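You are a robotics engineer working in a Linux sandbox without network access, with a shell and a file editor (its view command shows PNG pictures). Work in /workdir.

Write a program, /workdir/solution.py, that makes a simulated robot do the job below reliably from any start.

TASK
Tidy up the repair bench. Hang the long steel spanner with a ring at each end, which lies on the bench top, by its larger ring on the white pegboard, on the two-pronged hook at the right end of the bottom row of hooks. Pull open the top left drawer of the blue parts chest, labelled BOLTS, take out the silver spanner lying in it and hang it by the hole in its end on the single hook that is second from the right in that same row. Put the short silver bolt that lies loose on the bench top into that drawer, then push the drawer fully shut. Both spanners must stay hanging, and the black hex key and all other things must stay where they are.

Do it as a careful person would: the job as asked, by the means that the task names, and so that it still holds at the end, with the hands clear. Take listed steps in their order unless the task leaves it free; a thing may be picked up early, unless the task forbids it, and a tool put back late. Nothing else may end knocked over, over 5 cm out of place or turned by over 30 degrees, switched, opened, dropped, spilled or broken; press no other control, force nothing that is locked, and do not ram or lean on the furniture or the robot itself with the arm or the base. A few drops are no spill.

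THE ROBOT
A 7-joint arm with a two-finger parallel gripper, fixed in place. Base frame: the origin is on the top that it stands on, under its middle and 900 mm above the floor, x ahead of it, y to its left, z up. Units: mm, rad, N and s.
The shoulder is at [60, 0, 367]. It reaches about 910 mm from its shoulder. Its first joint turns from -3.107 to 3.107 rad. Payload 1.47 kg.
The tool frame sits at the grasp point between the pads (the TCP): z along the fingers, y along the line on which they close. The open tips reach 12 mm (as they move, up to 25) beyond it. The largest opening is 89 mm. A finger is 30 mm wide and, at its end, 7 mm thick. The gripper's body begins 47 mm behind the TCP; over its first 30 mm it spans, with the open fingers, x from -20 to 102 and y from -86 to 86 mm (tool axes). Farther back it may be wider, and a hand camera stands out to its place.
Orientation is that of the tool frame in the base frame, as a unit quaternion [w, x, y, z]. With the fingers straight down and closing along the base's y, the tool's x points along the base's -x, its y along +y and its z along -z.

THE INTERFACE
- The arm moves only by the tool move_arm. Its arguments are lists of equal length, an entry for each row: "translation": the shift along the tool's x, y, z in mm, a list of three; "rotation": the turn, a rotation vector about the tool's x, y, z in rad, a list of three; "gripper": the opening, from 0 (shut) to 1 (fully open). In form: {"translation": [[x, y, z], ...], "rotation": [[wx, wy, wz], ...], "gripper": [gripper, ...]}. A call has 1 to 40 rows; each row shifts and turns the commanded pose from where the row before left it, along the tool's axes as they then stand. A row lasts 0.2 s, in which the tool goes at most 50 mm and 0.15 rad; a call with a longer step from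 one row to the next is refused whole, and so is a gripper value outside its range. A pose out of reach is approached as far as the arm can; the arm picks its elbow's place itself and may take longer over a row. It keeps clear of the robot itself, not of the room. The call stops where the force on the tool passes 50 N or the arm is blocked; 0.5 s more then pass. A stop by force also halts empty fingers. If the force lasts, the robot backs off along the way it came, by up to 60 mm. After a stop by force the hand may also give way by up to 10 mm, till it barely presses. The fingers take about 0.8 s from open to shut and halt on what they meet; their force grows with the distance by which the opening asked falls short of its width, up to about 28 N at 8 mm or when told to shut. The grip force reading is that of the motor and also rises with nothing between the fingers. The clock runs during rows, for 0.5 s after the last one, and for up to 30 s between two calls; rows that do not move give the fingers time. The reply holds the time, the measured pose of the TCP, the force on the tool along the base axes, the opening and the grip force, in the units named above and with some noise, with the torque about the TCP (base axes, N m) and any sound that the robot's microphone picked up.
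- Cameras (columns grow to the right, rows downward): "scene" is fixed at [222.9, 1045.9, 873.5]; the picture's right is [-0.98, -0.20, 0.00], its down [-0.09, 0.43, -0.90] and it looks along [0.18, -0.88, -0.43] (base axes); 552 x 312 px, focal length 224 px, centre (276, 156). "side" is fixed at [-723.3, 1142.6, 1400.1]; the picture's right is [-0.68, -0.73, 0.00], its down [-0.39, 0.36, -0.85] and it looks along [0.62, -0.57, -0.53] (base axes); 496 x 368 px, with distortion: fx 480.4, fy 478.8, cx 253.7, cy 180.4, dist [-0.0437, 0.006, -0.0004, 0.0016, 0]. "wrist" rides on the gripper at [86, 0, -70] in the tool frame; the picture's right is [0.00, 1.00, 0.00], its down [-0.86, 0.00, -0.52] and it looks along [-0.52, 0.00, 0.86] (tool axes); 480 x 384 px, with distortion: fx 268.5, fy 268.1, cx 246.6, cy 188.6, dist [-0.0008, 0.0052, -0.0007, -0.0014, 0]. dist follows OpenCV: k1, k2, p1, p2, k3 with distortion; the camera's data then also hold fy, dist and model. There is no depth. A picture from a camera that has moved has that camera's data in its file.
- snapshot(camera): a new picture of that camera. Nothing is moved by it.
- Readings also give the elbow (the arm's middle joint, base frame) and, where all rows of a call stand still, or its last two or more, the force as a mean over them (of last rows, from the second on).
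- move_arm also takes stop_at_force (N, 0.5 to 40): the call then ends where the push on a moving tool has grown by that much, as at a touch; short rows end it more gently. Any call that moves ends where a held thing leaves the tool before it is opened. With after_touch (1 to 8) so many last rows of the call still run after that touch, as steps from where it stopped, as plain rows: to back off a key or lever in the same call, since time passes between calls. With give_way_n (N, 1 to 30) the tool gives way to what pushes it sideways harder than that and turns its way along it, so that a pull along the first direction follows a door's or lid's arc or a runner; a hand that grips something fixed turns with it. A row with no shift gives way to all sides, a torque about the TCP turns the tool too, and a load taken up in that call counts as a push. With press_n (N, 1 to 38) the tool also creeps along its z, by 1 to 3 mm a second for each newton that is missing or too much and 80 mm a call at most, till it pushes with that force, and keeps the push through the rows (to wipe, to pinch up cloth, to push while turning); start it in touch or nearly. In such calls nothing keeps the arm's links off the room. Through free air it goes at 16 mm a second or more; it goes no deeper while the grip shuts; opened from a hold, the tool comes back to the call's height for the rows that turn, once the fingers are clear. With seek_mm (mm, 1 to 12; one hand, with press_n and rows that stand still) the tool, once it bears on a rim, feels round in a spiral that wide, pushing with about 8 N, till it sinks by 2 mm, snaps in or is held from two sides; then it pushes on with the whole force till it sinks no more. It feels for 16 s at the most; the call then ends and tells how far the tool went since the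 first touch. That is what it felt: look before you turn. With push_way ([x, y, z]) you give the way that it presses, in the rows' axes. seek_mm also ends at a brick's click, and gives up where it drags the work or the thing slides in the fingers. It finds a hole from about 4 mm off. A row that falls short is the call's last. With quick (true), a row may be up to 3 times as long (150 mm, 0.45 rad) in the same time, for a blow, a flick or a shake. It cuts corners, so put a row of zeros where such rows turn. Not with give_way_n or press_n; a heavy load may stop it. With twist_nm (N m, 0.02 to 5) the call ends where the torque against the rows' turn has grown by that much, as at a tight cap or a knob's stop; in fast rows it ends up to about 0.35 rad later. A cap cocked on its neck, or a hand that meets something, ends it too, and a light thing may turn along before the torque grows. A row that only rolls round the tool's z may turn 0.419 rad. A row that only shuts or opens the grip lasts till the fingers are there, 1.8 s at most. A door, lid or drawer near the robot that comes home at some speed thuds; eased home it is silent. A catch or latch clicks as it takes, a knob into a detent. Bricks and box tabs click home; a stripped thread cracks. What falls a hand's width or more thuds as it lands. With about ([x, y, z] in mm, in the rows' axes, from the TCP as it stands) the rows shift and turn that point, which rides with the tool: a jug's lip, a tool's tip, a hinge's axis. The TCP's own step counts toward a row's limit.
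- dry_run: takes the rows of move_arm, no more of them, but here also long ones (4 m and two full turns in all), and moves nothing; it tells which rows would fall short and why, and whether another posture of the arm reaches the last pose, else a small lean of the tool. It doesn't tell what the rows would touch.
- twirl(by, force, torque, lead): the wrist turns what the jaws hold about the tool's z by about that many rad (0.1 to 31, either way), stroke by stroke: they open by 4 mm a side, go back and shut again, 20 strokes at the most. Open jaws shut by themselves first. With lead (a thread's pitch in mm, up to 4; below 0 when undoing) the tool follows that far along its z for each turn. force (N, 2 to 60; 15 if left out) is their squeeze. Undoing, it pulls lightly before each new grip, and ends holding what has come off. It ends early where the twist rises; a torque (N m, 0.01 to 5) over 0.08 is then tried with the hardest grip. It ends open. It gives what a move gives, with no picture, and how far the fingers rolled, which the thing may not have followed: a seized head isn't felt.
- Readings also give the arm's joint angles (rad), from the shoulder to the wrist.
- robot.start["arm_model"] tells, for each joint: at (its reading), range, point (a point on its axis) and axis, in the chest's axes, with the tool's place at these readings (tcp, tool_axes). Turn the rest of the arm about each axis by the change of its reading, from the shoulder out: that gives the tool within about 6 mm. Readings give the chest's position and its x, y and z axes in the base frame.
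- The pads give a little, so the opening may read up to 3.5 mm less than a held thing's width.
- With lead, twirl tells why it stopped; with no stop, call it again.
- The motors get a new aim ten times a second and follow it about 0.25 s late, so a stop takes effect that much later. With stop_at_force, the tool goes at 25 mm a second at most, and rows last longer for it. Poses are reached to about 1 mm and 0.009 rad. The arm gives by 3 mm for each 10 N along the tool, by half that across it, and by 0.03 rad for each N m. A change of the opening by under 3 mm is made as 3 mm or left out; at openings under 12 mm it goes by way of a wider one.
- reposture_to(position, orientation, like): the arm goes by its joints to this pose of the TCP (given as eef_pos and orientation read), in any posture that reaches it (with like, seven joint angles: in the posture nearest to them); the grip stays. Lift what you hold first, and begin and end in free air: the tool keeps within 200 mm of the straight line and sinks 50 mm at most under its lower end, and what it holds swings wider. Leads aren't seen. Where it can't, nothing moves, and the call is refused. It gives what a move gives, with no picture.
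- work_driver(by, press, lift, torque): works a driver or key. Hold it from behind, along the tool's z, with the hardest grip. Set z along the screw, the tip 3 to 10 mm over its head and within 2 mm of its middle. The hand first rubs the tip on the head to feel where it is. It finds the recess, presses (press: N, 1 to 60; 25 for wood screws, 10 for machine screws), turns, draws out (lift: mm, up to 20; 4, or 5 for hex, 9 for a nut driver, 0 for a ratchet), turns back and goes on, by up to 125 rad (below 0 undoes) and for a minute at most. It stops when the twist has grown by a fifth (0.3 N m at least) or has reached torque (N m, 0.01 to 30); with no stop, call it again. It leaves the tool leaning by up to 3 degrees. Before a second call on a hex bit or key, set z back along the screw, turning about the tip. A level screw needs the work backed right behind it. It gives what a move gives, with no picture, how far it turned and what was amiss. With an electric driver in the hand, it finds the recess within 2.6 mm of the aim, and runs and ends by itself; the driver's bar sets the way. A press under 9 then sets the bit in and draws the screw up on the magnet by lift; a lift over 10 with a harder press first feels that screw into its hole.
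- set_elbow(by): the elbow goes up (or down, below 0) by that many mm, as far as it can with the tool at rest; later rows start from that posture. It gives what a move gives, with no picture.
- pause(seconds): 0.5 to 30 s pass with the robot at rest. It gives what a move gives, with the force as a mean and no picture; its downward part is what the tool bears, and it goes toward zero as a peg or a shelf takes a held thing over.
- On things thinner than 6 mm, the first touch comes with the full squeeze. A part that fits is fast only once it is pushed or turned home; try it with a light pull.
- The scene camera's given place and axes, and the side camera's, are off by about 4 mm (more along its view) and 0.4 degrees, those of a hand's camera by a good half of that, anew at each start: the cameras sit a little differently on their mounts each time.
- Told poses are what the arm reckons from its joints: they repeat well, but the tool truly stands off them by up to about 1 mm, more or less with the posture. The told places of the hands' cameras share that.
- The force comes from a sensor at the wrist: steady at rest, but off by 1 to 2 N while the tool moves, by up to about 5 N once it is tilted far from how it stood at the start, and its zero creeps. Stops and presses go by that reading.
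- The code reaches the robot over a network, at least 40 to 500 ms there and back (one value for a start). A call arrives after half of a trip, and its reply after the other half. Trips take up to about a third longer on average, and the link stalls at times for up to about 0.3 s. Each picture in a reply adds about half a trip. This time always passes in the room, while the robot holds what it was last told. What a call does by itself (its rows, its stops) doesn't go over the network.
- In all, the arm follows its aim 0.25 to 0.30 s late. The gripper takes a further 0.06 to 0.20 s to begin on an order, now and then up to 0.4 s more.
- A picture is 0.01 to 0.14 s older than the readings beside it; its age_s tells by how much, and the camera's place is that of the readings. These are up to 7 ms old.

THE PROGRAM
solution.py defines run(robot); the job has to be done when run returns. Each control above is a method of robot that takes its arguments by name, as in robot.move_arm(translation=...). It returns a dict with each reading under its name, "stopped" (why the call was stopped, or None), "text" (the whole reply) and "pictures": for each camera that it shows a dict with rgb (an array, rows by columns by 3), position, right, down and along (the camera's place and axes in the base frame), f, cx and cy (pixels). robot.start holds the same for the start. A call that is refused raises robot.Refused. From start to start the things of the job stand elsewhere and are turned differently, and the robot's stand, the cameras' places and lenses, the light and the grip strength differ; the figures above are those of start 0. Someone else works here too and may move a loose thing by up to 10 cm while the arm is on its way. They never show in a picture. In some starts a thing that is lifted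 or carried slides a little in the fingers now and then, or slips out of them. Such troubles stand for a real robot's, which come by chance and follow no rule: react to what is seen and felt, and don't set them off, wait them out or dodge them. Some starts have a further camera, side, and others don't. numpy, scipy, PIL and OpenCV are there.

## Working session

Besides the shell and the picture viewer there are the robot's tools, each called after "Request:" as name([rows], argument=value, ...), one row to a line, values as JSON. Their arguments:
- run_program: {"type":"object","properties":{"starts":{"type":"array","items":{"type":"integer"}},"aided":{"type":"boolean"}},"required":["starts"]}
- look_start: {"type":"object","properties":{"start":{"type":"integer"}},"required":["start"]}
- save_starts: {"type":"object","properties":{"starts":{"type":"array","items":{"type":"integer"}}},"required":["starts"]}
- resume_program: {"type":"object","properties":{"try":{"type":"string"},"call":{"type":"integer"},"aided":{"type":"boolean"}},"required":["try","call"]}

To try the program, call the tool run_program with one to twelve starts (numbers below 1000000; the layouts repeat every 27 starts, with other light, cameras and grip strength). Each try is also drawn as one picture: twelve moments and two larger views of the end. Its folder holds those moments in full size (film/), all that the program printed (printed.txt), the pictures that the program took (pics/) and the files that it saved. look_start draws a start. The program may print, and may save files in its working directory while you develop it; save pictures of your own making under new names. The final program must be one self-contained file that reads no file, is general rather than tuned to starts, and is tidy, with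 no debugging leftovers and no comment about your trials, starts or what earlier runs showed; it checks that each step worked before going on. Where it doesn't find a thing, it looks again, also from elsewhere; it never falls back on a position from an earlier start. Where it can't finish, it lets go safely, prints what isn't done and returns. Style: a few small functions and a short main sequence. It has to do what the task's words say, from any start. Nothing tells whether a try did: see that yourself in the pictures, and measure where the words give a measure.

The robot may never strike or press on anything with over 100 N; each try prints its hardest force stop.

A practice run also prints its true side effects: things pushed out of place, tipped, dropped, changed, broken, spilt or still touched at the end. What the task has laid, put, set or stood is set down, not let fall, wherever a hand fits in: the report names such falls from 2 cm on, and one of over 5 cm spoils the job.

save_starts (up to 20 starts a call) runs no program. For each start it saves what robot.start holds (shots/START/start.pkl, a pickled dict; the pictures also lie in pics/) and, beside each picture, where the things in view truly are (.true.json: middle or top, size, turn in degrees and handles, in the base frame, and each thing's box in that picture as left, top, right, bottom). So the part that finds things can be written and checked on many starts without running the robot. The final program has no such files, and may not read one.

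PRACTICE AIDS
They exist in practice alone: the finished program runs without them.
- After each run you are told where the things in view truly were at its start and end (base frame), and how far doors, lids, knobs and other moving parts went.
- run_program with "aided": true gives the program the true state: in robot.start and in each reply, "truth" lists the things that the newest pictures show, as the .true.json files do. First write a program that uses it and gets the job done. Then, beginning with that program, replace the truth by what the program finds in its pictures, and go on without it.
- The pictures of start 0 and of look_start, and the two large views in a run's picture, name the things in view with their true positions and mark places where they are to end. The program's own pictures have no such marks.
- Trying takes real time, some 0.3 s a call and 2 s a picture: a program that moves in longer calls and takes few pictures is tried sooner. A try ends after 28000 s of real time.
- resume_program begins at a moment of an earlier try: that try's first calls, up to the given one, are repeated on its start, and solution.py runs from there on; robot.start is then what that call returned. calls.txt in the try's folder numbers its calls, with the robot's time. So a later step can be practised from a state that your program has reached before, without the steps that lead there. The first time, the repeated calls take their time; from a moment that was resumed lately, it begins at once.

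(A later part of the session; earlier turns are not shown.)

```bash
cd /workdir && ls && ls dev runs && wc -l dev/p_*.py && cat dev/p_head.py dev/p_arm.py
```

```text
build.sh
dev
final.py
mont.py
pics
runs
shots
solution.py
start0
summ.py
v
dev:
bak013
crops.py
ed.py
ex1.py
ex2.py
ex3.py
ex4.py
ex_lib.py
ex_lib2.py
offl.py
p_arm.py
p_bot.py
p_find.py
p_grasp.py
p_head.py
p_task.py
p_things.py
p_vis.py
rep.py
showfits.py
sim.py
simdbg.py
sims.sh
t_bolt.py
t_bolt2.py
t_cal.py
t_calls.py
t_col.py
t_com.py
t_dr.py
t_dr2.py
t_dr3.py
t_edge.py
t_edge2.py
t_flip.py
t_frame.py
t_frame2.py
t_frame3.py
t_g4.py
t_grasp.py
t_grasp2.py
t_grasp3.py
t_holds.py
t_lean.py
t_nw.py
t_plan.py
t_plan2.py
t_rep.py
t_rep2.py
t_rep3.py
t_rep4.py
t_rep5.py
t_rep6.py
t_things.py
t_things2.py
t_wall.py
util.py
z_log.py

runs:
003_start1
004_start1
004_start20
005_start4
006_start26
007_start2
007_start4
007_start5
007_start9
008_start12
008_start13
008_start15
008_start17
008_start18
008_start19
008_start21
008_start22
008_start23
008_start24
008_start26
009_start0
010_start0
010_start1
011_start0
011_start1
011_start3
011_start4
012_start0
012_start2
012_start3
012_start4
013_start0
013_start1
013_start11
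013_start12
013_start20
013_start21
013_start4
013_start9
014_start20
014_start21
  145 dev/p_arm.py
  136 dev/p_bot.py
   81 dev/p_find.py
  185 dev/p_grasp.py
  100 dev/p_head.py
  395 dev/p_task.py
  110 dev/p_things.py
   91 dev/p_vis.py
 1243 total
import collections
import contextlib
import functools
import itertools

import cv2
import numpy as np
from scipy import ndimage
from scipy.spatial.transform import Rotation

# The furniture, in mm from the front left foot of the parts chest. Boxes are two opposite corners.
RIGHT, IN, UP = np.eye(3)
CHEST = (598, 180, 358)
BENCH = ((-730, -400), (625, 200))
BENCH_TOP = ((-730, -480, 0), (625, 200, 0))  # where things may lie, also standing out over the edge
CHEST_TOP = ((-85, -70, 358), (598, 195, 358))
ROOM = [((-765, -405, -100), (640, 210, 5)),        # bench
        ((-2, -30, 0), (600, 210, 362)),            # chest and its knobs
        ((-765, 70, 0), (-190, 210, 125)),          # cartons along the wall
        ((-765, 95, 500), (80, 210, 1000)),         # pegboard and what is on it
        ((-3000, 197, -900), (3000, 700, 3000)),    # back wall
        ((657, -3000, -900), (1100, 700, 3000))]    # side wall

# The BOLTS drawer: its knob when it is shut, and its shape when it is pulled out.
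KNOB, KNOB_WIDTH, TRAVEL = np.array([104, -25, 298.0]), 17.6, 120
OPEN_DRAWER = ((8, -150, 270), (200, 0, 346))
DRAWER_FLOOR = ((12, -118, 278), (196, 37, 278))
DRAWER_MOUTH = np.array([104, -59, 278.0])
DRAWER_WALLS = [((0, -130, 270), (208, -118.5, 344.5)), ((0, 37, 270), (208, 60, 344.5)),
                ((0, -130, 270), (12.5, 40, 344.5)), ((195.5, -130, 270), (208, 40, 344.5)),
                ((-2, -0.5, 353), (600, 180, 358)), ((-2, -0.5, 0), (6, 180, 358)), ((200, -0.5, 0), (600, 180, 358))]

# A hook: the middle between the bends of its prongs, how far they are to each side of it, and their length.
# A ring goes over the raised tip at one of the `tilts` to it, and is left `depth` mm behind the bend.
Hook = collections.namedtuple("Hook", "bend spread length tilts depth")
DOUBLE_HOOK = Hook(np.array([37, 111.3, 722.4]), 11, 82, (0.4, 0.58), 25)
SINGLE_HOOK = Hook(np.array([-217, 121.4, 721.8]), 0, 72, (0.12, 0.24, 0.36), 6.5)
TIP, PRONG = np.array([0, -7.6, 18]), np.array([0, 1, -0.052])


class Failed(Exception):
    """A step did not work."""


# ---------------------------------------------------------------- geometry

def unit(v):
    v = np.asarray(v, float)
    return v / np.linalg.norm(v, axis=-1, keepdims=True)


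def frame(position, z, x):
    """The pose at `position` with this z axis, and its x axis as near to `x` as it can be."""
    z = unit(z)
    x = unit(x - z * np.dot(x, z))
    pose = np.eye(4)
    pose[:3] = np.c_[x, np.cross(z, x), z, position]
    return pose


def heading(yaw):
    return np.array([np.cos(yaw), np.sin(yaw), 0])


def yaw_of(pose):
    return np.arctan2(pose[1, 0], pose[0, 0])


def moved(pose, shift):
    pose = pose.copy()
    pose[:3, 3] += shift
    return pose


def place(pose, points):
    return np.asarray(points, float) @ pose[:3, :3].T + pose[:3, 3]


def apart(a, b):
    """How far two poses differ, in mm; a turn counts as it shows 100 mm from its axis."""
    return np.linalg.norm((a - b)[:3] * (100, 100, 100, 1), axis=0).max()


def between(a, b, step, turn):
    """Poses from a (left out) to b, no more than `step` mm and `turn` rad apart."""
    shift = b[:3, 3] - a[:3, 3]
    spin = Rotation.from_matrix(a[:3, :3].T @ b[:3, :3]).as_rotvec()
    count = int(max(np.linalg.norm(shift) / step, np.linalg.norm(spin) / turn)) + 1
    poses = [moved(a, shift * (k + 1) / count) for k in range(count)]
    for k, pose in enumerate(poses):
        pose[:3, :3] = a[:3, :3] @ Rotation.from_rotvec(spin * (k + 1) / count).as_matrix()
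    return poses


def box_distance(points, boxes):
    """The signed distance of each point from the nearest box."""
    boxes = np.asarray(boxes)
    gap = np.maximum(boxes[:, 0] - points[..., None, :], points[..., None, :] - boxes[:, 1])
    return (np.linalg.norm(np.maximum(gap, 0), axis=-1) + np.minimum(gap.max(-1), 0)).min(-1)


# ---------------------------------------------------------------- arm model and planning

STAND = [((-145, -140, 0), (145, 225, 102)), ((-150, 120, 0), (-80, 195, 890)), ((-110, 85, 785), (-5, 195, 895))]
HAND_BALLS = np.array([(0, 0, -250, 50), (0, 0, -190, 47), (0, 0, -135, 52), (0, 35, -85, 40), (0, -35, -85, 40),
                       (0, 50, -40, 30), (0, -50, -40, 30), (0, 35, 0, 25), (0, -35, 0, 25), (88, 0, -78, 28)], float)


def length(path):
    return np.linalg.norm(np.diff(path, axis=0), axis=1).sum()


class Arm:
    """Kinematics of the arm, for many postures at once, and its distance from what is around it."""

    def __init__(self, start):
        model, origin = start["arm_model"], np.array(start["chest position"])
        self.at, self.axes = np.array(model["at"]), unit(model["axis"])
        self.points = np.array(model["point"]) + origin
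        self.low, self.high = np.array(model["range"]).T
        self.low[[3, 5]] = 0.65, 0.2  # the elbow and the wrist stay a little bent
        self.tool = frame(model["tcp"] + origin, model["tool_axes"][2], model["tool_axes"][0])
        self.random = np.random.default_rng(0)

    def forward(self, q):
        """The tool poses, and the points and axes of the joints."""
        turn, shift = np.tile(np.eye(3), (len(q), 1, 1)), np.zeros((len(q), 3))
        points, axes = [], []
        for point, axis, angle in zip(self.points, self.axes, (q - self.at).T):
            points.append(turn @ point + shift)
            axes.append(turn @ axis)
            skew, angle = np.cross(np.eye(3), axis), angle[:, None, None]
            turn = turn @ (np.eye(3) + np.sin(angle) * skew + (1 - np.cos(angle)) * skew @ skew)
            shift = points[-1] - turn @ point
        tool = np.tile(np.eye(4), (len(q), 1, 1))
        tool[:, :3, :3], tool[:, :3, 3] = turn @ self.tool[:3, :3], turn @ self.tool[:3, 3] + shift
        return tool, np.stack(points, 1), np.stack(axes, 1)

    def inverse(self, pose, q, rounds):
        """Postures near q that reach the pose, and which of them do."""
        for _ in range(rounds):
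            tool, points, axes = self.forward(q)
            spin = Rotation.from_matrix(pose[:3, :3] @ tool[:, :3, :3].transpose(0, 2, 1)).as_rotvec()
            error = np.c_[(pose[:3, 3] - tool[:, :3, 3]) / 300, spin]
            jac = np.concatenate([np.cross(axes, tool[:, None, :3, 3] - points) / 300, axes], 2)
            step = (jac @ np.linalg.solve(jac.transpose(0, 2, 1) @ jac + 1e-3 * np.eye(6), error[..., None]))[..., 0]
            q = np.clip(q + step / np.maximum(1, np.abs(step).max(1, keepdims=True) / 0.4), self.low + 0.03, self.high - 0.03)
        return q, np.abs(error).max(1) < 0.003

    def balls(self, q, hand):
        """Centres and radii of balls that cover the column (4), upper arm (5), forearm (6) and hand."""
        tool, p, a = self.forward(q)
        p, a = p.transpose(1, 0, 2), a.transpose(1, 0, 2)
        links = [(p[0] - UP * depth, 58) for depth in (0, 80, 160, 230)]
        links += [(p[1] + 70 * a[1] + 35 * a[2], 72), (p[1] + 30 * a[1] + 130 * a[2], 60), (p[1] + 205 * a[2], 55),
                  (p[3] + 5 * a[3], 60), (p[3] - 75 * a[3], 62), (p[4] - 265 * a[4] - 65 * a[3], 62),
                  (p[4] - 230 * a[4], 58), (p[4] - 160 * a[4], 52), (p[4] - 80 * a[4] - 35 * a[5], 52),
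                  (p[4] - 50 * a[5], 48), (p[4] + 15 * a[5], 52)]
        in_hand = hand[:, :3] @ tool[:, :3, :3].transpose(0, 2, 1) + tool[:, None, :3, 3]
        centres = np.concatenate([np.stack([centre for centre, _ in links], 1), in_hand], 1)
        return centres, np.r_[[radius for _, radius in links], hand[:, 3]]

    def clearance(self, q, room, hand):
        """How far (mm) each posture keeps from the room, the stand and the arm itself."""
        centres, radii = self.balls(q, hand)
        to_room, boxes = room
        gaps = [box_distance(place(to_room, centres[:, 7:]), boxes) - radii[7:],
                box_distance(centres[:, 5:], STAND) - radii[5:] + 15]
        for near, far in ((slice(0, 7), slice(12, None)), (slice(7, 11), slice(17, None))):
            distances = np.linalg.norm(centres[:, near, None] - centres[:, None, far], axis=-1)
            gaps.append((distances - radii[near, None] - radii[far]).min(1) + 15)
        return np.concatenate(gaps, 1).min(1)

    def elbow_height(self, q):
        """How far the elbow is over the tool, or over a good height. Under that, joint moves stray from what is asked."""
        tool, points, _ = self.forward(q)
        return points[:, 3, 2] - np.minimum(tool[:, 2, 3], 570)

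    def safety(self, q, room, hand):
        """Two margins for each posture, both good from 35 on."""
        return np.c_[self.clearance(q, room, hand), 35 + self.elbow_height(q)]

    def prospect(self, q, poses, room):
        """For each posture, the least clearance on its way through the poses; zero where it does not get through."""
        score, alive = np.full(len(q), 70.0), np.arange(len(q))
        for pose in [poses[0]] + [p for a, b in zip(poses, poses[1:]) for p in between(a, b, 25, 0.15)]:
            if len(q):
                q, good = self.inverse(pose, q, 4)
                spare = np.minimum(q - self.low, self.high - q).min(1)
                score[alive] = np.minimum.reduce([score[alive], self.clearance(q, room, HAND_BALLS[:3]), 200 * spare]) * good
                q, alive = q[score[alive] > 0], alive[score[alive] > 0]
        return score

    def postures(self, poses, now, room, hand):
        """The best postures, with their scores, for the first pose from which the arm can go on through the others."""
        seeds = self.random.uniform(self.low, self.high, (300, 7))
        seeds[:60] = now + self.random.normal(0, 0.5, (60, 7))
        seeds[0] = now
        q, good = self.inverse(poses[0], seeds, 50)
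        safety = self.safety(q, room, hand).min(1) * good
        q, safety = q[safety > 10], safety[safety > 10]
        score = np.minimum(safety, self.prospect(q, poses, room))
        merit = score - 8 * np.linalg.norm(q - now, axis=1)
        return [(merit[k], q[k]) for k in np.argsort(-merit) if score[k] > 10][:3]

    def route(self, start, goal, room, hand):
        """Postures from start to goal between which the joints can move straight, or None."""
        ends = np.array([start, goal])
        at_ends = self.safety(ends, room, hand)

        def free(a, b):
            q = np.linspace(a, b, int(np.abs(b - a).max() / 0.05) + 2)
            from_ends = np.abs(q[:, None] - ends).max(2, keepdims=True)
            return (self.safety(q, room, hand) > np.minimum(35, (at_ends - 3 + 25 * from_ends).min(1))).all()

        def shortened(path):
            rest, path = np.concatenate([np.linspace(a, b, 6)[1:] for a, b in zip(path, path[1:])]), path[:1]
            while len(rest):
                far = next((k for k in range(len(rest) - 1, 0, -1) if free(path[-1], rest[k])), 0)
                path, rest = path + [rest[far]], rest[far + 1:]
            return path

        if free(start, goal):
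            return [start, goal]
        trees, found = ([[start]], [[goal]]), []
        for attempt in range(400):
            tree, other = trees[attempt % 2], trees[1 - attempt % 2]
            aim = start + self.random.random() * (goal - start) + self.random.normal(0, 0.3 + attempt / 200, 7)
            aim = np.clip(aim, self.low + 0.15, self.high - 0.15)
            branch, link = (min(t, key=lambda path: np.linalg.norm(path[-1] - aim)) for t in (tree, other))
            if free(branch[-1], aim):
                tree.append(branch + [aim])
                if free(aim, link[-1]):
                    found.append((tree[-1] + link[::-1])[::1 - 2 * (attempt % 2)])
            if len(found) > 3:
                break
        return shortened(shortened(min(found, key=length)[::-1])[::-1]) if found else None

    def stages(self, a, b):
        """Postures from a (left out) to b, between which the tool goes nearly straight."""
        first, middle, last = self.forward(np.array([a, (a + b) / 2, b]))[0][:, :3, 3]
        bulge, sag = np.linalg.norm(middle - (first + last) / 2), min(first[2], last[2]) - middle[2]
        if np.abs(b - a).max() < 1 and bulge < 90 and sag < 25:
            return [b]
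        return self.stages(a, (a + b) / 2) + self.stages((a + b) / 2, b)
```

```bash
cd /workdir && cat dev/p_vis.py dev/p_find.py dev/p_things.py
```

```text
# ---------------------------------------------------------------- pictures

class View:
    """A picture, and where the points of one frame (`origin`, a pose in the base frame) fall in it."""

    def __init__(self, picture, origin):
        left, _, right = np.linalg.svd([picture["right"], picture["down"], picture["along"]])
        self.axes = left @ right @ origin[:3, :3]
        self.eye = place(np.linalg.inv(origin), picture["position"])
        self.focal = np.array([picture["f"], picture.get("fy", picture["f"])])
        self.centre = np.array([picture["cx"], picture["cy"]]) - 0.5
        self.dist = picture.get("dist", np.zeros(5))
        self.rgb = np.asarray(picture["rgb"], np.float32)
        self.fields = {}

    def project(self, points):
        x, y, depth = np.moveaxis(((points - self.eye) @ self.axes.T).astype(np.float32), -1, 0)
        x, y = (np.clip(v / np.maximum(depth, 1), -2, 2) for v in (x, y))
        k1, k2, p1, p2, k3 = map(float, self.dist)
        r = x * x + y * y
        gain = 1 + r * (k1 + r * (k2 + r * k3)) + 2 * (p1 * y + p2 * x)
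        return (np.stack([x * gain + p2 * r, y * gain + p1 * r], -1) * self.focal + self.centre).astype(np.float32)

    def sample(self, image, points):
        """The image's values at points (rows, columns, 3); zero outside the picture."""
        return cv2.remap(image, self.project(points), None, cv2.INTER_LINEAR)

    def fit(self, pieces, blur):
        """How well each outline (outlines, pieces, 2 ends, 3) lies on edges: a value for each piece, 1 at best."""
        if blur not in self.fields:
            self.fields[blur] = edge_field(self.rgb, blur)
        ends = self.project(pieces)
        field = cv2.remap(self.fields[blur], (ends[:, :, 0] + ends[:, :, 1]) / 2, None, cv2.INTER_LINEAR)
        return (field * doubled(ends[:, :, 1] - ends[:, :, 0])).sum(-1)


def doubled(way):
    """The direction of a line as (cos, sin) of twice its angle, the same for both of its senses."""
    x, y = way[..., 0], way[..., 1]
    return np.stack([x * x - y * y, 2 * x * y], -1) / (x * x + y * y + 1e-9)[..., None]


def edge_field(rgb, blur):
    """The doubled direction of the edges, weighted by a strength that levels off."""
    level = cv2.GaussianBlur(np.sqrt(rgb + 4), (0, 0), 0.7)
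    dx, dy = cv2.Sobel(level, -1, 1, 0) / 8, cv2.Sobel(level, -1, 0, 1) / 8
    power = (dx * dx + dy * dy).mean(-1)
    field = np.dstack([(dy * dy - dx * dx).mean(-1), -2 * (dx * dy).mean(-1)]) / ((power + 0.012) ** 0.78)[..., None]
    return cv2.GaussianBlur(field, (0, 0), blur) if blur else field


def polyline(corners, step):
    """A line through the corners, cut into short pieces."""
    corners = np.asarray(corners, float)
    runs = [np.linspace(a, b, int(np.linalg.norm(b - a) / step) + 2) for a, b in zip(corners, corners[1:])]
    return np.concatenate([np.stack([run[:-1], run[1:]], 1) for run in runs])


def circle(x, radius, z, first=0, last=360):
    angles = np.radians(np.linspace(first, last, int(np.radians(last - first) * radius / 1.3) + 2))
    return np.c_[x + radius * np.cos(angles), radius * np.sin(angles), np.full(len(angles), z)]


def posed(pose, changes):
    """The pose after each change: a shift and a rotation vector, in the pose's own axes."""
    poses = np.tile(np.eye(4), (len(changes), 1, 1))
    poses[:, :3, :3], poses[:, :3, 3] = Rotation.from_rotvec(changes[:, 3:]).as_matrix(), changes[:, :3]
    return pose @ poses


def refine(views, outline, pose, spread, trials=1500):
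    """The pose, within about `spread` (3 shifts, 3 turns) of the given one, where the outline best meets the edges."""
    random, outlines = np.random.default_rng(0), [outline(view, pose) for view in views]

    def score(changes, blur):
        poses = posed(pose, changes).astype(np.float32)
        return np.concatenate([view.fit((pieces.reshape(-1, 3).astype(np.float32) @ poses[:, :3, :3].transpose(0, 2, 1)
                                         + poses[:, None, :3, 3]).reshape(len(poses), -1, 2, 3), blur)
                               for view, pieces in zip(views, outlines)], 1).mean(1)

    spread = np.asarray(spread, float)
    best = random.uniform(-1, 1, (trials, 6)) * spread
    for blur in (3, 2, 2, 1, 1, 1, 0, 0, 0, 0):
        elite = best[np.argsort(-score(best, blur))[:20]]
        steps = elite[random.integers(20, size=400)] - elite[random.integers(20, size=400)]
        steps = steps * random.random((400, 1)) + random.normal(0, 0.005 + 0.015 * blur, (400, 6)) * spread
        best = np.clip(np.r_[np.zeros((1, 6)), elite, elite[random.integers(20, size=400)] + steps], -1.3 * spread, 1.3 * spread)
    scores = score(best, 0)
    return posed(pose, best[[scores.argmax()]])[0], scores.max()


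def flat_map(view, image, height, xs, ys):
    """The image as it lies on the level plane at that height, over a grid."""
    return view.sample(image, np.dstack([*np.meshgrid(xs, ys), np.full((len(ys), len(xs)), height)]))


def warmth(view):
    """High on wood, near zero on grey and below zero on blue."""
    red, _, blue = cv2.split(cv2.GaussianBlur(view.rgb, (0, 0), 0.8))
    return (red - blue) / (red + blue + 15)


def bare(view):
    """Near one where the picture shows anything but wood."""
    return np.clip((0.34 - warmth(view)) * 7, 0, 1)


def locate_bench(pictures):
    """The rough pose of the chest's front left foot, from where its blue top and the wooden bench top show."""
    cell, grid = 15, np.arange(-1500, 1501, 15.0)
    views = [View(picture, np.eye(4)) for picture in pictures]
    blue = sum(flat_map(v, np.clip((-warmth(v) - 0.1) * 12, -0.5, 1), CHEST[2], grid, grid) for v in views)
    wood = sum(flat_map(v, np.clip((warmth(v) - 0.3) * 12, -0.5, 1), 0, grid, grid) for v in views)
    x, y = np.meshgrid(*[np.arange(-66, 67) * cell] * 2)
    best = (-np.inf, None)
    for yaw in np.radians(np.arange(0, 360, 3)):
        right, back = x * np.cos(yaw) + y * np.sin(yaw), y * np.cos(yaw) - x * np.sin(yaw)
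        score = 0
        for image, low, high, rim in ((blue, (0, 0), CHEST[:2], 45), (wood, BENCH[0], BENCH[1], 90)):
            outside = np.maximum.reduce([low[0] - right, right - high[0], low[1] - back, back - high[1]])
            inner, outer = outside < 0, (outside >= 0) & (outside < rim)
            template = inner / inner.sum() - 0.5 * outer / outer.sum()
            score = score + cv2.filter2D(image, -1, template.astype(np.float32), borderType=cv2.BORDER_CONSTANT)
        score[np.hypot(*np.meshgrid(grid, grid)) > 1000] = -np.inf
        row, column = np.unravel_index(score.argmax(), score.shape)
        if score[row, column] > best[0]:
            best = score[row, column], frame((grid[column], grid[row], 0), UP, np.array([np.cos(yaw), np.sin(yaw), 0]))
    return best[1]


def finger_outline(opening):
    y = opening / 2
    one = np.r_[polyline([(15.7, y + 7.2, -3), (15.7, y + 7.2, 9)], 0.9), polyline([(15.7, y + 6, 10), (15.7, y + 2, 10)], 0.3),
                polyline([(12, y, 10.6), (-12, y, 10.6)], 1.8), polyline([(-14.1, y, 9), (-14.1, y, -22)], 2.3)]
    return np.r_[one, one * [1, -1, 1]]


def chest_outline(view, pose):
    """The edges of the chest that the camera can see, and those of the bench top."""
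    eye, size = place(np.linalg.inv(pose), view.eye), np.array(CHEST)
    corners = [np.array(c) for c in itertools.product((0, 1), repeat=3)]
    lines = [polyline([a * size, b * size], 12) for a, b in itertools.combinations(corners, 2) if np.abs(a - b).sum() == 1
             and ((a == b) & np.where(a == 1, eye > size, eye < 0)).any()]
    (left, front), (right, back) = BENCH
    return np.concatenate(lines + [polyline([(0, back, 0), (left, back, 0), (left, front, 0), (right, front, 0), (right, 0, 0)], 30)])


def rod_outline(view, pose, rods, radius):
    """The two sides of each straight rod, as the camera sees them."""
    eye, sides = place(np.linalg.inv(pose), view.eye), []
    for a, b, step in rods:
        aside = radius * unit(np.cross(np.subtract(b, a), a - eye))
        sides += [polyline([a + sign * aside, b + sign * aside], step) for sign in (1, -1)]
    return np.concatenate(sides)


def hook_outline(view, pose, hook):
    bends = np.outer(np.unique((-hook.spread, hook.spread)), RIGHT)
    return rod_outline(view, pose, [rod for b in bends for rod in ((b + TIP, b, 1.5), (b, b + hook.length * PRONG, 4))], 2.2)


def drawer_outline(view, pose):
    """The label and the knob of the top left drawer."""
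    label = polyline([(59.3, -2, 317), (148.7, -2, 317), (148.7, -2, 339), (59.3, -2, 339), (59.3, -2, 317)], 4)
    return np.r_[label, polyline(circle(0, 8.8, 0)[:, [0, 2, 1]] + KNOB, 4), rod_outline(view, pose, [(KNOB, KNOB + 20 * IN, 2)], 8.8)]


def corner_outline(view, pose):
    """The chest's top left corner, with the drawer under the top left one."""
    edges = [polyline([(-1, 0, 150), (-1, 0, 358), (250, 0, 358)], 5), polyline([(10, 0, 353.5), (250, 0, 353.5)], 5)]
    return np.concatenate(edges + [drawer_outline(view, pose) - 90 * UP])

# ---------------------------------------------------------------- loose things

def mirrored(*parts):
    """The closed loop that has these points on one side of the x axis."""
    side = np.concatenate(parts)
    return np.r_[side, side[::-1] * [1, -1, 1], side[:1]]


def in_drawer(pose):
    return DRAWER_MOUTH[2] < pose[2, 3] < CHEST[2]


class Thing:
    """A long flat thing that lies along -x from the middle of its ring (or head), `rest` mm above what bears it.

    Its `holds` tell where it can be taken: how far along it, the hand's turn (or half a turn more), its width and a merit.
    Its `rim`, if it has one, is a line that it covers only when it lies the right way round.
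    """

    def __init__(self, name, rest, holds, loops, rim=None):
        self.name, self.rest, self.holds, self.loops, self.rim = name, rest, holds, loops, rim
        self.width = holds[0][2]
        self.pieces = np.concatenate([polyline(loop, 2.5) for loop in loops])
        self.middle = RIGHT * (loops[0][:, 0].min() + loops[0][:, 0].max()) / 2
        self.reach, self.hole = np.ptp(loops[0][:, 0]) / 2, max(loop[0, 0] for loop in loops[1:] or loops)

    def under(self, pose, along):
        """The point of the ground under the thing, so far along it."""
        return place(pose, (-along, 0, -self.rest))

    def lying(self, point, yaw):
        """Its pose with its middle over that point of the ground."""
        return frame(point + self.rest * UP - self.middle[0] * heading(yaw), UP, heading(yaw))

    def outline(self, view, pose):
        """The pieces of the outline that the chest's top does not hide."""
        points = place(pose, self.pieces[:, 0])
        depth = (points + (view.eye - points) * (CHEST[2] - points[:, 2:]) / (view.eye[2] - points[:, 2:]))[:, 1]
        return self.pieces[depth < -2] if in_drawer(pose) and (depth < -2).mean() > 0.3 else self.pieces

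    def template(self, yaw, cell):
        """What the edges' directions and the share of bare metal are around the thing's middle."""
        half, turn = int(self.reach / cell) + 6, Rotation.from_rotvec(yaw * UP).as_matrix()[:2] / cell
        image = np.zeros((2 * half + 1, 2 * half + 1, 3), np.float32)
        ends = (self.pieces - self.middle) @ turn.T + half
        column, row = np.int32(np.round(ends.mean(1))).T
        np.add.at(image[..., :2], (row, column), doubled(ends[:, 1] - ends[:, 0]) / len(ends))
        loops = [np.int32(16 * ((loop - self.middle) @ turn.T + half)) for loop in self.loops]
        inside = cv2.fillPoly(np.zeros(image.shape[:2], np.uint8), loops, 1, shift=4)
        around = cv2.dilate(inside, np.ones((7, 7), np.uint8)) - inside
        image[..., 2] = inside / inside.sum() - around / around.sum()
        return image


RING_SPANNER = Thing("ring spanner", 3, [(80 + shift, 0, 12, -abs(shift) / 8) for shift in range(-42, 43, 14)], [
    mirrored(circle(0, 18, 0, 0, 160), [(-17, 5.8, 2), (-144, 5.8, 2)], circle(-160, 17, 0, 22, 180)),
    circle(0, 12, 0), circle(-160, 11, 0)], rim=mirrored(circle(0, 17.5, 0, 40, 140)))
SILVER_SPANNER = Thing("silver spanner", 5, [(76 + shift, 0, 13, -abs(shift) / 8) for shift in range(-36, 37, 6)], [
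    mirrored(circle(0, 10.6, 4, 0, 135), [(-10, 7.3, 2), (-20, 6.3, 2), (-40, 5.8, 2), (-70, 6.2, 2), (-100, 6.8, 2),
                                          (-120, 7.5, 2), (-133, 9, 2)], circle(-149, 14.8, 2, 42, 140)),
    circle(0, 7, 4)])
BOLT = Thing("bolt", 9, [(23, 0, 9, 0), (15, np.pi / 2, 37, -10)], [
    mirrored([(3.2, 8.4, 3), (-3.2, 8.4, 3), (-3.2, 4.1, 0), (-33.5, 4.1, -4)])], rim=mirrored(circle(0, 6.5, 3, 70, 110)))


def clutter(view, thing, pose):
    """A function that tells for which share of some points the view shows neither bare wood nor the thing."""
    outline = [np.int32(view.project(place(pose, thing.loops[0])))]
    wood = cv2.polylines(cv2.fillPoly(1 - bare(view), outline, 1), outline, True, 1, 5)
    return lambda ground, xs, ys: 1 - view.sample(wood, place(ground, np.dstack(np.meshgrid(xs, ys, [0])))).mean()


def candidates(view, thing, surface, count):
    """The poses on a level surface (two opposite corners) that look most like the thing, with their scores."""
    cell, (low, high) = 2.0, np.array(surface, float)
    xs, ys = (np.arange(low[k] - 10, high[k] + 10, cell) for k in (0, 1))
    level = low[2] + thing.rest
    rgb = flat_map(view, view.rgb, level, xs, ys)
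    seen = cv2.erode(flat_map(view, np.ones_like(view.rgb[..., 0]), level, xs, ys), np.ones((5, 5), np.uint8))
    metal = flat_map(view, bare(view), level, xs, ys)
    image = np.dstack([edge_field(rgb, 0.8) * seen[..., None], np.where(seen > 0.9, metal, 0.5)])
    best, yaws = np.full(seen.shape, -1.0), np.zeros(seen.shape)
    for yaw in np.linspace(0, 2 * np.pi, int(1.5 * thing.reach), endpoint=False):
        template = thing.template(yaw, cell)
        score = sum(cv2.filter2D(image[..., k], -1, template[..., k], borderType=cv2.BORDER_REPLICATE) for k in range(3))
        margin = thing.reach * np.abs([np.cos(yaw), np.sin(yaw)]) - 4
        score[:, (xs < low[0] + margin[0]) | (xs > high[0] - margin[0])] = -1
        score[(ys < low[1] + margin[1]) | (ys > high[1] - margin[1])] = -1
        yaws[score > best], best = yaw, np.maximum(best, score)
    rows, columns = np.nonzero(best == ndimage.maximum_filter(best, 15))
    found = []
    for k in np.argsort(-best[rows, columns])[:count]:
        row, column = rows[k], columns[k]
        found.append((thing.lying(np.array([xs[column], ys[row], low[2]]), yaws[row, column]), best[row, column]))
    return found


def fit_thing(view, thing, pose, near):
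    """The pose, within about `near` mm of the given one, where the thing fits the picture best, and its score."""
    return refine([view], thing.outline, pose, (near, near, 0, 0, 0, min(0.3, 1.5 * near / thing.reach)), 600)


def either_way(view, thing, pose, near):
    """The fits of the thing both ways round, the likelier first."""
    fits = [fit_thing(view, thing, start, near) for start in (pose, pose @ frame(2 * thing.middle, UP, -RIGHT))]
    if thing.rim is None:
        return sorted(fits, key=lambda fit: -fit[1])
    colour = np.abs(warmth(view))
    return sorted(fits, key=lambda fit: view.sample(colour, place(fit[0], [thing.rim])).mean() - 0.2 * fit[1])
```

```bash
cd /workdir && cat dev/p_grasp.py dev/p_bot.py
```

```text
# ---------------------------------------------------------------- grasps

# A way to straddle a thing, close on its `width` and go `onward`. A stroke closes only that far, while it goes on.
Grip = collections.namedtuple("Grip", "merit tool opening width onward stroke", defaults=(None, (), False))

# A spanner that lies flat can only be nipped with the finger tips. To be held firmly, it is laid with its ring so far
# out over an edge, and taken again so far from its ring.
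OVERHANG, DEEP_HOLD = 61, 38

# A point on an edge, the way out over it, the height at which a spanner is brought there, and the hand's way to free air.
Edge = collections.namedtuple("Edge", "point outward height away")
CHEST_EDGE = Edge((0, 25, CHEST[2]), -RIGHT, 10, (-130, -100, 60))
BENCH_EDGES = [Edge((x, BENCH[0][1], 0), -IN, height, (0, 140, 60)) for x in range(-210, 211, 15) for height in (35, 140)]


def tip_depth(opening):
    """How far the finger tips reach beyond the TCP: they swing out as they close."""
    return np.sqrt(55 ** 2 - (opening / 2 - 9) ** 2) - 30


@functools.cache
def hand_points(opening):
    """Points along the outer edges of the fingers, their links, the gripper's body and the camera."""
    y, tip, swing = opening / 2, tip_depth(opening), np.arcsin((opening / 2 - 9) / 55) + 0.463
    knuckle = 35 + 55.5 * np.sin(swing), 55.5 * np.cos(swing) - 91
    lines = [[(15, y, tip), (15, y + 7, tip), (15, y + 7, tip - 36), (15, y, tip - 60)],
             [(7, y + 14, tip - 10), (7, y + 16, tip - 41), (7, y + 34, tip - 59), (7, *knuckle), (7, 50, knuckle[1] - 24)]]
    lines += [np.multiply(line, (-1, 1, 1)) for line in lines]
    lines += [[(-20, 0, -47), (-20, 43, -47), (-14, 50, -50), (20, 50, -50), (27, 43, -47), (27, 0, -47)],
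              [(-20, 45, -47), (-27, 45, -110)], [(27, 45, -47), (32, 45, -110)], [(-30, 20, -83), (-56, 20, -83), (-56, 20, -120)],
              [(40, 6, -120), (74, 14, -78), (97, 14, -63), (110, 14, -84)]]
    side = np.concatenate([polyline(line, 6)[:, 0] for line in lines] + [[line[-1] for line in lines]])
    return np.r_[side, side * [1, -1, 1]]


def pinch(point, yaw, lean, opening):
    """The tool pose that has the finger tips just over the ground on both sides of a point on it.

    The tool's x points to `yaw`, and the hand leans by `lean` toward its camera.
    """
    way, slope = heading(yaw), np.tan(abs(lean))
    tool = frame(point + UP, -UP * np.cos(lean) - way * np.sin(lean), way)
    corner = np.copysign(15, lean), 0, tip_depth(opening)
    ahead = np.copysign(min(30, 5 / (slope + 1e-9)) - 5 * slope, lean) / 2
    return moved(tool, way * ahead - tool[:3, :3] @ corner)


def backed(tool, distance):
    return moved(tool, -distance * tool[:3, 2])


def gaps(poses, points, boxes):
    """For each pose, how far the points that ride with it keep from the boxes."""
    poses = np.float32(poses)
    return box_distance(np.float32(points) @ poses[:, :3, :3].transpose(0, 2, 1) + poses[:, None, :3, 3], np.float32(boxes)).min(1)


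def path_gap(poses, points, boxes):
    return gaps([p for a, b in zip(poses, poses[1:]) for p in between(a, b, 7, 0.07)], points, boxes).min()


def roomy(grips, boxes, least, count):
    """The best of the grips that leave the hand room to come in along its axis."""
    kept = []
    for grip in sorted(grips, key=lambda grip: -grip.merit):
        if len(kept) >= count and grip.merit + 10 < kept[count - 1].merit:
            break
        if gaps([grip.tool], hand_points(grip.opening), boxes)[0] > least:
            gap = path_gap([backed(grip.tool, 100), grip.tool], hand_points(grip.opening), boxes)
            if gap > least:
                kept = sorted(kept + [grip._replace(merit=grip.merit + min(gap, 10))], key=lambda grip: -grip.merit)
    return kept[:count]


def pinches(thing, pose, spares, leans):
    return [Grip(merit + 0.2 * spare - 20 * abs(lean),
                 pinch(thing.under(pose, along), yaw_of(pose) + turn + flip, lean, width + spare), width + spare, width)
            for (along, turn, width, merit), flip, spare, lean in itertools.product(thing.holds, (0, np.pi), spares, np.radians(leans))]


def open_grips(thing, pose, cluttered, origin, boxes):
    """Grips on a thing that lies in the open, clear of the furniture, the robot's stand and what lies beside it."""
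    grips = []
    for grip in pinches(thing, pose, (20, 10), range(-36, 37, 12)):
        ground = place(grip.tool, (0, 0, tip_depth(grip.opening))) * (1, 1, 0) + thing.under(pose, 0) * UP
        beside = cluttered(frame(ground, UP, grip.tool[:3, 0]), np.arange(-18, 19, 2),
                           np.outer((1, -1), np.arange(-6, 12) + grip.opening / 2))
        if path_gap([origin @ backed(grip.tool, 100), origin @ grip.tool], hand_points(grip.opening), STAND) > 2:
            grips.append(grip._replace(merit=grip.merit - 200 * beside))
    return roomy(grips, boxes, 3, 60)


def twists(thing, pose):
    """Strokes that straddle a spanner slantwise and close part way, which turns it onto the drawer's diagonal."""
    yaw, options = yaw_of(pose), []
    for opening, lean in itertools.product((40, 52, 64, 76, 88), np.radians(range(-40, 41, 4))):
        slope, angles = np.tan(abs(lean)) + 1e-9, np.radians(np.arange(75))
        skew = angles[opening * np.cos(angles) - min(30, 8 / slope + 8 * slope) * np.sin(angles) > thing.width + 9].max()
        for turn, flip, offset in itertools.product((skew, -skew), (0, np.pi), (14, 20, 26)):
            ring, way = heading(yaw + turn), yaw + turn + flip
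            spare = np.arcsin(abs(ring[1])) - 0.82
            narrow = round((thing.width + 30 * np.sin(spare)) / np.cos(spare) + 3.5)
            offset = -offset * np.sign(ring[1])
            if spare > 0 and narrow < opening:
                first = pinch(thing.under(pose, -thing.middle[0] - offset), way, lean, opening)
                last = pinch(DRAWER_MOUTH + (offset * ring[0], 4, 0), way, 0, narrow)
                merit = -6 * abs(lean) - 0.2 * abs(abs(offset) - 20)
                options.append(Grip(merit - 30, first, opening, narrow, [last], True))
    return options


def rakes(thing, pose):
    """Strokes that reach behind a spanner deep in the drawer and draw it forward."""
    middle = thing.under(pose, -thing.middle[0])

    def behind(depth, lean):
        tool = pinch(middle, np.pi / 2, lean, 24)
        return moved(tool, IN * (depth + 11 + 25 * abs(pose[1, 0]) - place(tool, (-15, 0, tip_depth(24)))[1]))

    leans = np.radians(range(-44, -15, 4)) if middle[1] > DRAWER_MOUTH[1] + 10 else []
    return [Grip(6 * lean - 50, behind(middle[1], lean), 24, 24, [behind(DRAWER_MOUTH[1], -0.3)], True) for lean in leans]


def drawer_grips(thing, pose):
    """Grips on a spanner in the drawer and, for want of those, strokes that move it to a better place."""
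    strokes = twists(thing, pose) + rakes(thing, pose)
    return (roomy(pinches(thing, pose, [13], range(-24, 25, 4)), DRAWER_WALLS, 4.5, 16)
            + (roomy(strokes, DRAWER_WALLS, 4.5, 6) or roomy(strokes, DRAWER_WALLS, 2, 6)))


def sweep(first, stroke):
    """The poses of a stroke, which keep the finger tips level while the fingers close."""
    poses = between(first, *stroke.onward, apart(first, *stroke.onward) / 24, 0.03)
    tips = [place(pose, hand_points(round(opening)))[:, 2].min()
            for pose, opening in zip([first] + poses, np.linspace(stroke.opening, stroke.width, len(poses) + 1))]
    return [moved(pose, UP * (tips[0] + 0.5 - tip)) for pose, tip in zip(poses, tips[1:])]


def way_out_of_drawer(thing, held, tool):
    """Tool poses that lift the held thing and turn it across the drawer, under the opening."""
    yaw = yaw_of(tool @ held)
    across = np.pi * np.round(yaw / np.pi)
    body, paths = place(held, thing.loops[0]), []
    for slant, lift, share in itertools.product((0.2, 0.35), (8, 20, 32), (0, 0.15, 0.35)):
        way = heading(across + np.clip(yaw - across, -slant, slant))
        last = frame(DRAWER_MOUTH + 50 * UP - thing.middle[0] * way, UP, way) @ np.linalg.inv(held)
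        paths.append([tool, moved(tool, lift * UP + share * (last - tool)[:3, 3] * [1, 1, 0]), last, moved(last, 45 * UP)])
    return max(paths, key=lambda path: min(path_gap(path, hand_points(thing.width), DRAWER_WALLS) - 3,
                                           path_gap(path, body, DRAWER_WALLS)))[:-1]


def hovering(thing, pose, edge):
    """Poses that take a spanner low over a top till it is just over the edge. It is turned where it cannot fall off."""
    last = frame(edge.point + OVERHANG * edge.outward + (thing.rest + 7) * UP, UP, edge.outward)
    inside = moved(last, -85 * edge.outward)
    turned = moved(inside, (edge.height - 7) * UP)
    lifted = moved(pose, UP * (turned - pose)[2, 3])
    return [lifted, moved(lifted, place(turned, thing.middle) - place(lifted, thing.middle)), turned, inside, last]


def free_edge(thing, pose, cluttered, origin):
    """The edge to which a spanner is best brought."""
    def cost(edge):
        path, body = hovering(thing, pose, edge), thing.loops[0]
        gap = min(path_gap(path, body, ROOM[1:3]), path_gap(origin @ path, body, STAND))
        beside = cluttered(moved(np.eye(4), edge.point), np.arange(-36, 37, 3), np.arange(15, 220, 3))
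        return abs(edge.point[0] - place(pose, thing.middle)[0]) + edge.height + 4000 * beside + 20 * max(0, 25 - gap)

    return CHEST_EDGE if pose[2, 3] > DRAWER_MOUTH[2] else min(BENCH_EDGES, key=cost)


def way_to_edge(thing, held, tool, edge):
    """The tool poses that take the held spanner to the edge."""
    path = way_out_of_drawer(thing, held, tool) if in_drawer(tool @ held) else [tool]
    return path[1:] + list(hovering(thing, path[-1] @ held, edge) @ np.linalg.inv(held))


def deep_grip(pose, edge, lean):
    """Tool poses that bring the middle of the pads from free air to the end of a spanner that stands out over the edge."""
    way = pose[:3, 0]
    tool = backed(frame(place(pose, (-DEEP_HOLD, 0, 0)), -UP * np.cos(lean) - way * np.sin(lean), way), 7)
    above = moved(backed(tool, 35), 20 * UP - 15 * edge.outward)
    return [moved(above, edge.away), above, backed(tool, 35), tool]


# ---------------------------------------------------------------- the robot

class Bot:
    """The robot, moved in the frame of the chest, with what it knows of the drawer and of the thing in its hand."""

    def __init__(self, robot):
        self.robot, self.arm, self.origin = robot, Arm(robot.start), np.eye(4)
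        self.drawer, self.way_out = 0, []
        self.thing = self.taken = self.held = None  # what the hand holds, and its pose in the hand at first and now
        self.read(robot.start)
        self.asked, fingers = self.opening, finger_outline(self.opening)
        view = View(robot.start["pictures"]["wrist"], self.tool)
        self.lens = -refine([view], lambda *_: fingers, np.eye(4), (8, 6, 8, 0, 0, 0.01))[0][:3, 3]

    @property
    def pose(self):
        return np.linalg.inv(self.origin) @ self.tool

    @property
    def boxes(self):
        return ROOM + [OPEN_DRAWER] * bool(self.drawer > 10)

    def read(self, reply):
        """Take in a reply, and tell whether its call ran to the end."""
        self.tool = np.eye(4)
        self.tool[:3] = np.c_[Rotation.from_quat(np.roll(reply["orientation"], -1)).as_matrix(), reply["eef_pos"]]
        self.joints, self.opening = np.array(reply["joint angles"]), reply["opening"]
        if self.thing and self.opening < 4:
            lost, self.thing = self.thing, None
            raise Failed(f"the {lost.name} slipped out of the fingers")
        return not reply.get("stopped")

    def picture(self):
        """A picture of the hand's camera, whose place is corrected by where the fingers show in it."""
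        picture = dict(self.robot.snapshot(camera="wrist")["pictures"]["wrist"])
        picture["position"] = picture["position"] + self.tool[:3, :3] @ self.lens
        return picture

    def view(self):
        return View(self.picture(), self.origin)

    def grip(self, opening):
        self.asked = opening
        self.read(self.robot.move_arm(translation=[[0, 0, 0]], rotation=[[0, 0, 0]], gripper=[min(opening / 89, 1)]))

    def release(self, opening):
        self.thing = None
        self.grip(opening)

    def move(self, *poses, step=45, force=None, opening=None):
        """Go through the poses in rows of `step` mm, but only up to a touch of `force`. Tell whether none came."""
        path = [self.pose]
        for pose in poses:
            path += between(path[-1], pose, step, min(0.14, step / 50))
        rows = [np.linalg.inv(a) @ b for a, b in zip(path, path[1:] + path[-1:])]
        openings = np.interp(np.arange(len(rows)), (-1, len(rows) - 2), (self.asked, opening or self.asked))
        self.asked = openings[-1]
        for k in range(0, len(rows), 40):
            part = np.array(rows[k:k + 40])
            if not self.read(self.robot.move_arm(
                    translation=part[:, :3, 3].tolist(), rotation=Rotation.from_matrix(part[:, :3, :3]).as_rotvec().tolist(),
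                    gripper=np.minimum(openings[k:k + 40] / 89, 1).tolist(), **({"stop_at_force": force} if force else {}))):
                return False
        return True

    def go(self, *poses, **how):
        """A move that has to arrive."""
        if not self.move(*poses, **how) or apart(self.pose, poses[-1]) > 6:
            raise Failed("the hand did not get where it should")

    def touch(self, pose, way, force):
        """Feel along `way` for something that is expected at the pose, and tell how far beyond it that was."""
        if self.move(moved(pose, -7 * way), step=15, force=8) and self.move(moved(pose, 9 * way), step=1, force=force):
            raise Failed("the hand felt nothing where it should")
        return (self.pose - pose)[:3, 3] @ way

    def back_out(self, gently=True):
        """Return to free air, from wherever on the way out the hand is."""
        if self.way_out:
            nearest = np.argmin([apart(pose, self.pose) for pose in self.way_out])
            self.go(*self.way_out[nearest:], step=25, force=15 if gently else None)
        self.way_out = []

    def travel(self, options, merits=itertools.repeat(0), boxes=None):
        """Go to the first pose of one option, in a posture that reaches its other poses too, and return its number.

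        `boxes` are what the arm has to keep clear of at those poses, if that is not all that stands there now.
        """
        self.back_out()
        room, hand = (np.linalg.inv(self.origin), self.boxes), HAND_BALLS
        ahead, options = (room[0], boxes or self.boxes), [self.origin @ np.array(poses) for poses in options]
        if self.thing:
            along = np.outer(np.linspace(0, 2, 5), self.thing.middle)
            hand = np.r_[hand, np.c_[place(self.held, along), np.full(5, 22)]]
        for _ in range(4):
            goals = ((score + merit, number, posture) for number, (poses, merit) in enumerate(zip(options, merits))
                     for score, posture in self.arm.postures(poses, self.joints, ahead, hand))
            goals = sorted(itertools.islice(goals, 30), key=lambda goal: -goal[0])
            if not goals:
                break
            best = (-np.inf, None, None)
            for score, number, posture in goals[:8]:
                path = score > best[0] and self.arm.route(self.joints, posture, room, hand)
                if path:
                    detour = length(path) - length([path[0], path[-1]])
                    best = max(best, (score - 12 * detour, number, path), key=lambda choice: choice[0])
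            _, number, path = best
            if path and self.follow(path, options[number][0]) and self.arm.prospect(self.joints[None], options[number], ahead) > 5:
                return number
        raise Failed("the arm found no way")

    def follow(self, path, last):
        """Take the joints along a path that ends at the tool pose `last`; tell whether they kept to it.

        Plain rows do that where the elbow follows by itself; elsewhere the arm is told its posture.
        """
        stages = [q for a, b in zip(path, path[1:]) for q in self.arm.stages(a, b)]
        for posture in stages:
            tools, by_itself = self.arm.forward(np.linspace(self.joints, posture, 6)[1:])[0], self.joints[None]
            if posture is stages[-1]:
                tools[-1] = last
            for tool in tools:
                by_itself = self.arm.inverse(tool, by_itself, 5)[0]
            free = None
            if np.abs(by_itself - posture).max() > 0.06 and self.arm.elbow_height(posture[None]) > -30:
                turn = np.roll(Rotation.from_matrix(tools[-1, :3, :3]).as_quat(), 1)
                with contextlib.suppress(self.robot.Refused):
                    free = self.read(self.robot.reposture_to(position=tools[-1, :3, 3].tolist(),
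                                                             orientation=turn.tolist(), like=posture.tolist()))
            if free is None:
                free = self.move(*np.linalg.inv(self.origin) @ tools, step=35)
            if not free or apart(self.tool, tools[-1]) > 8 or np.abs(self.joints - posture).max() > 0.3:
                return False
        return True
```

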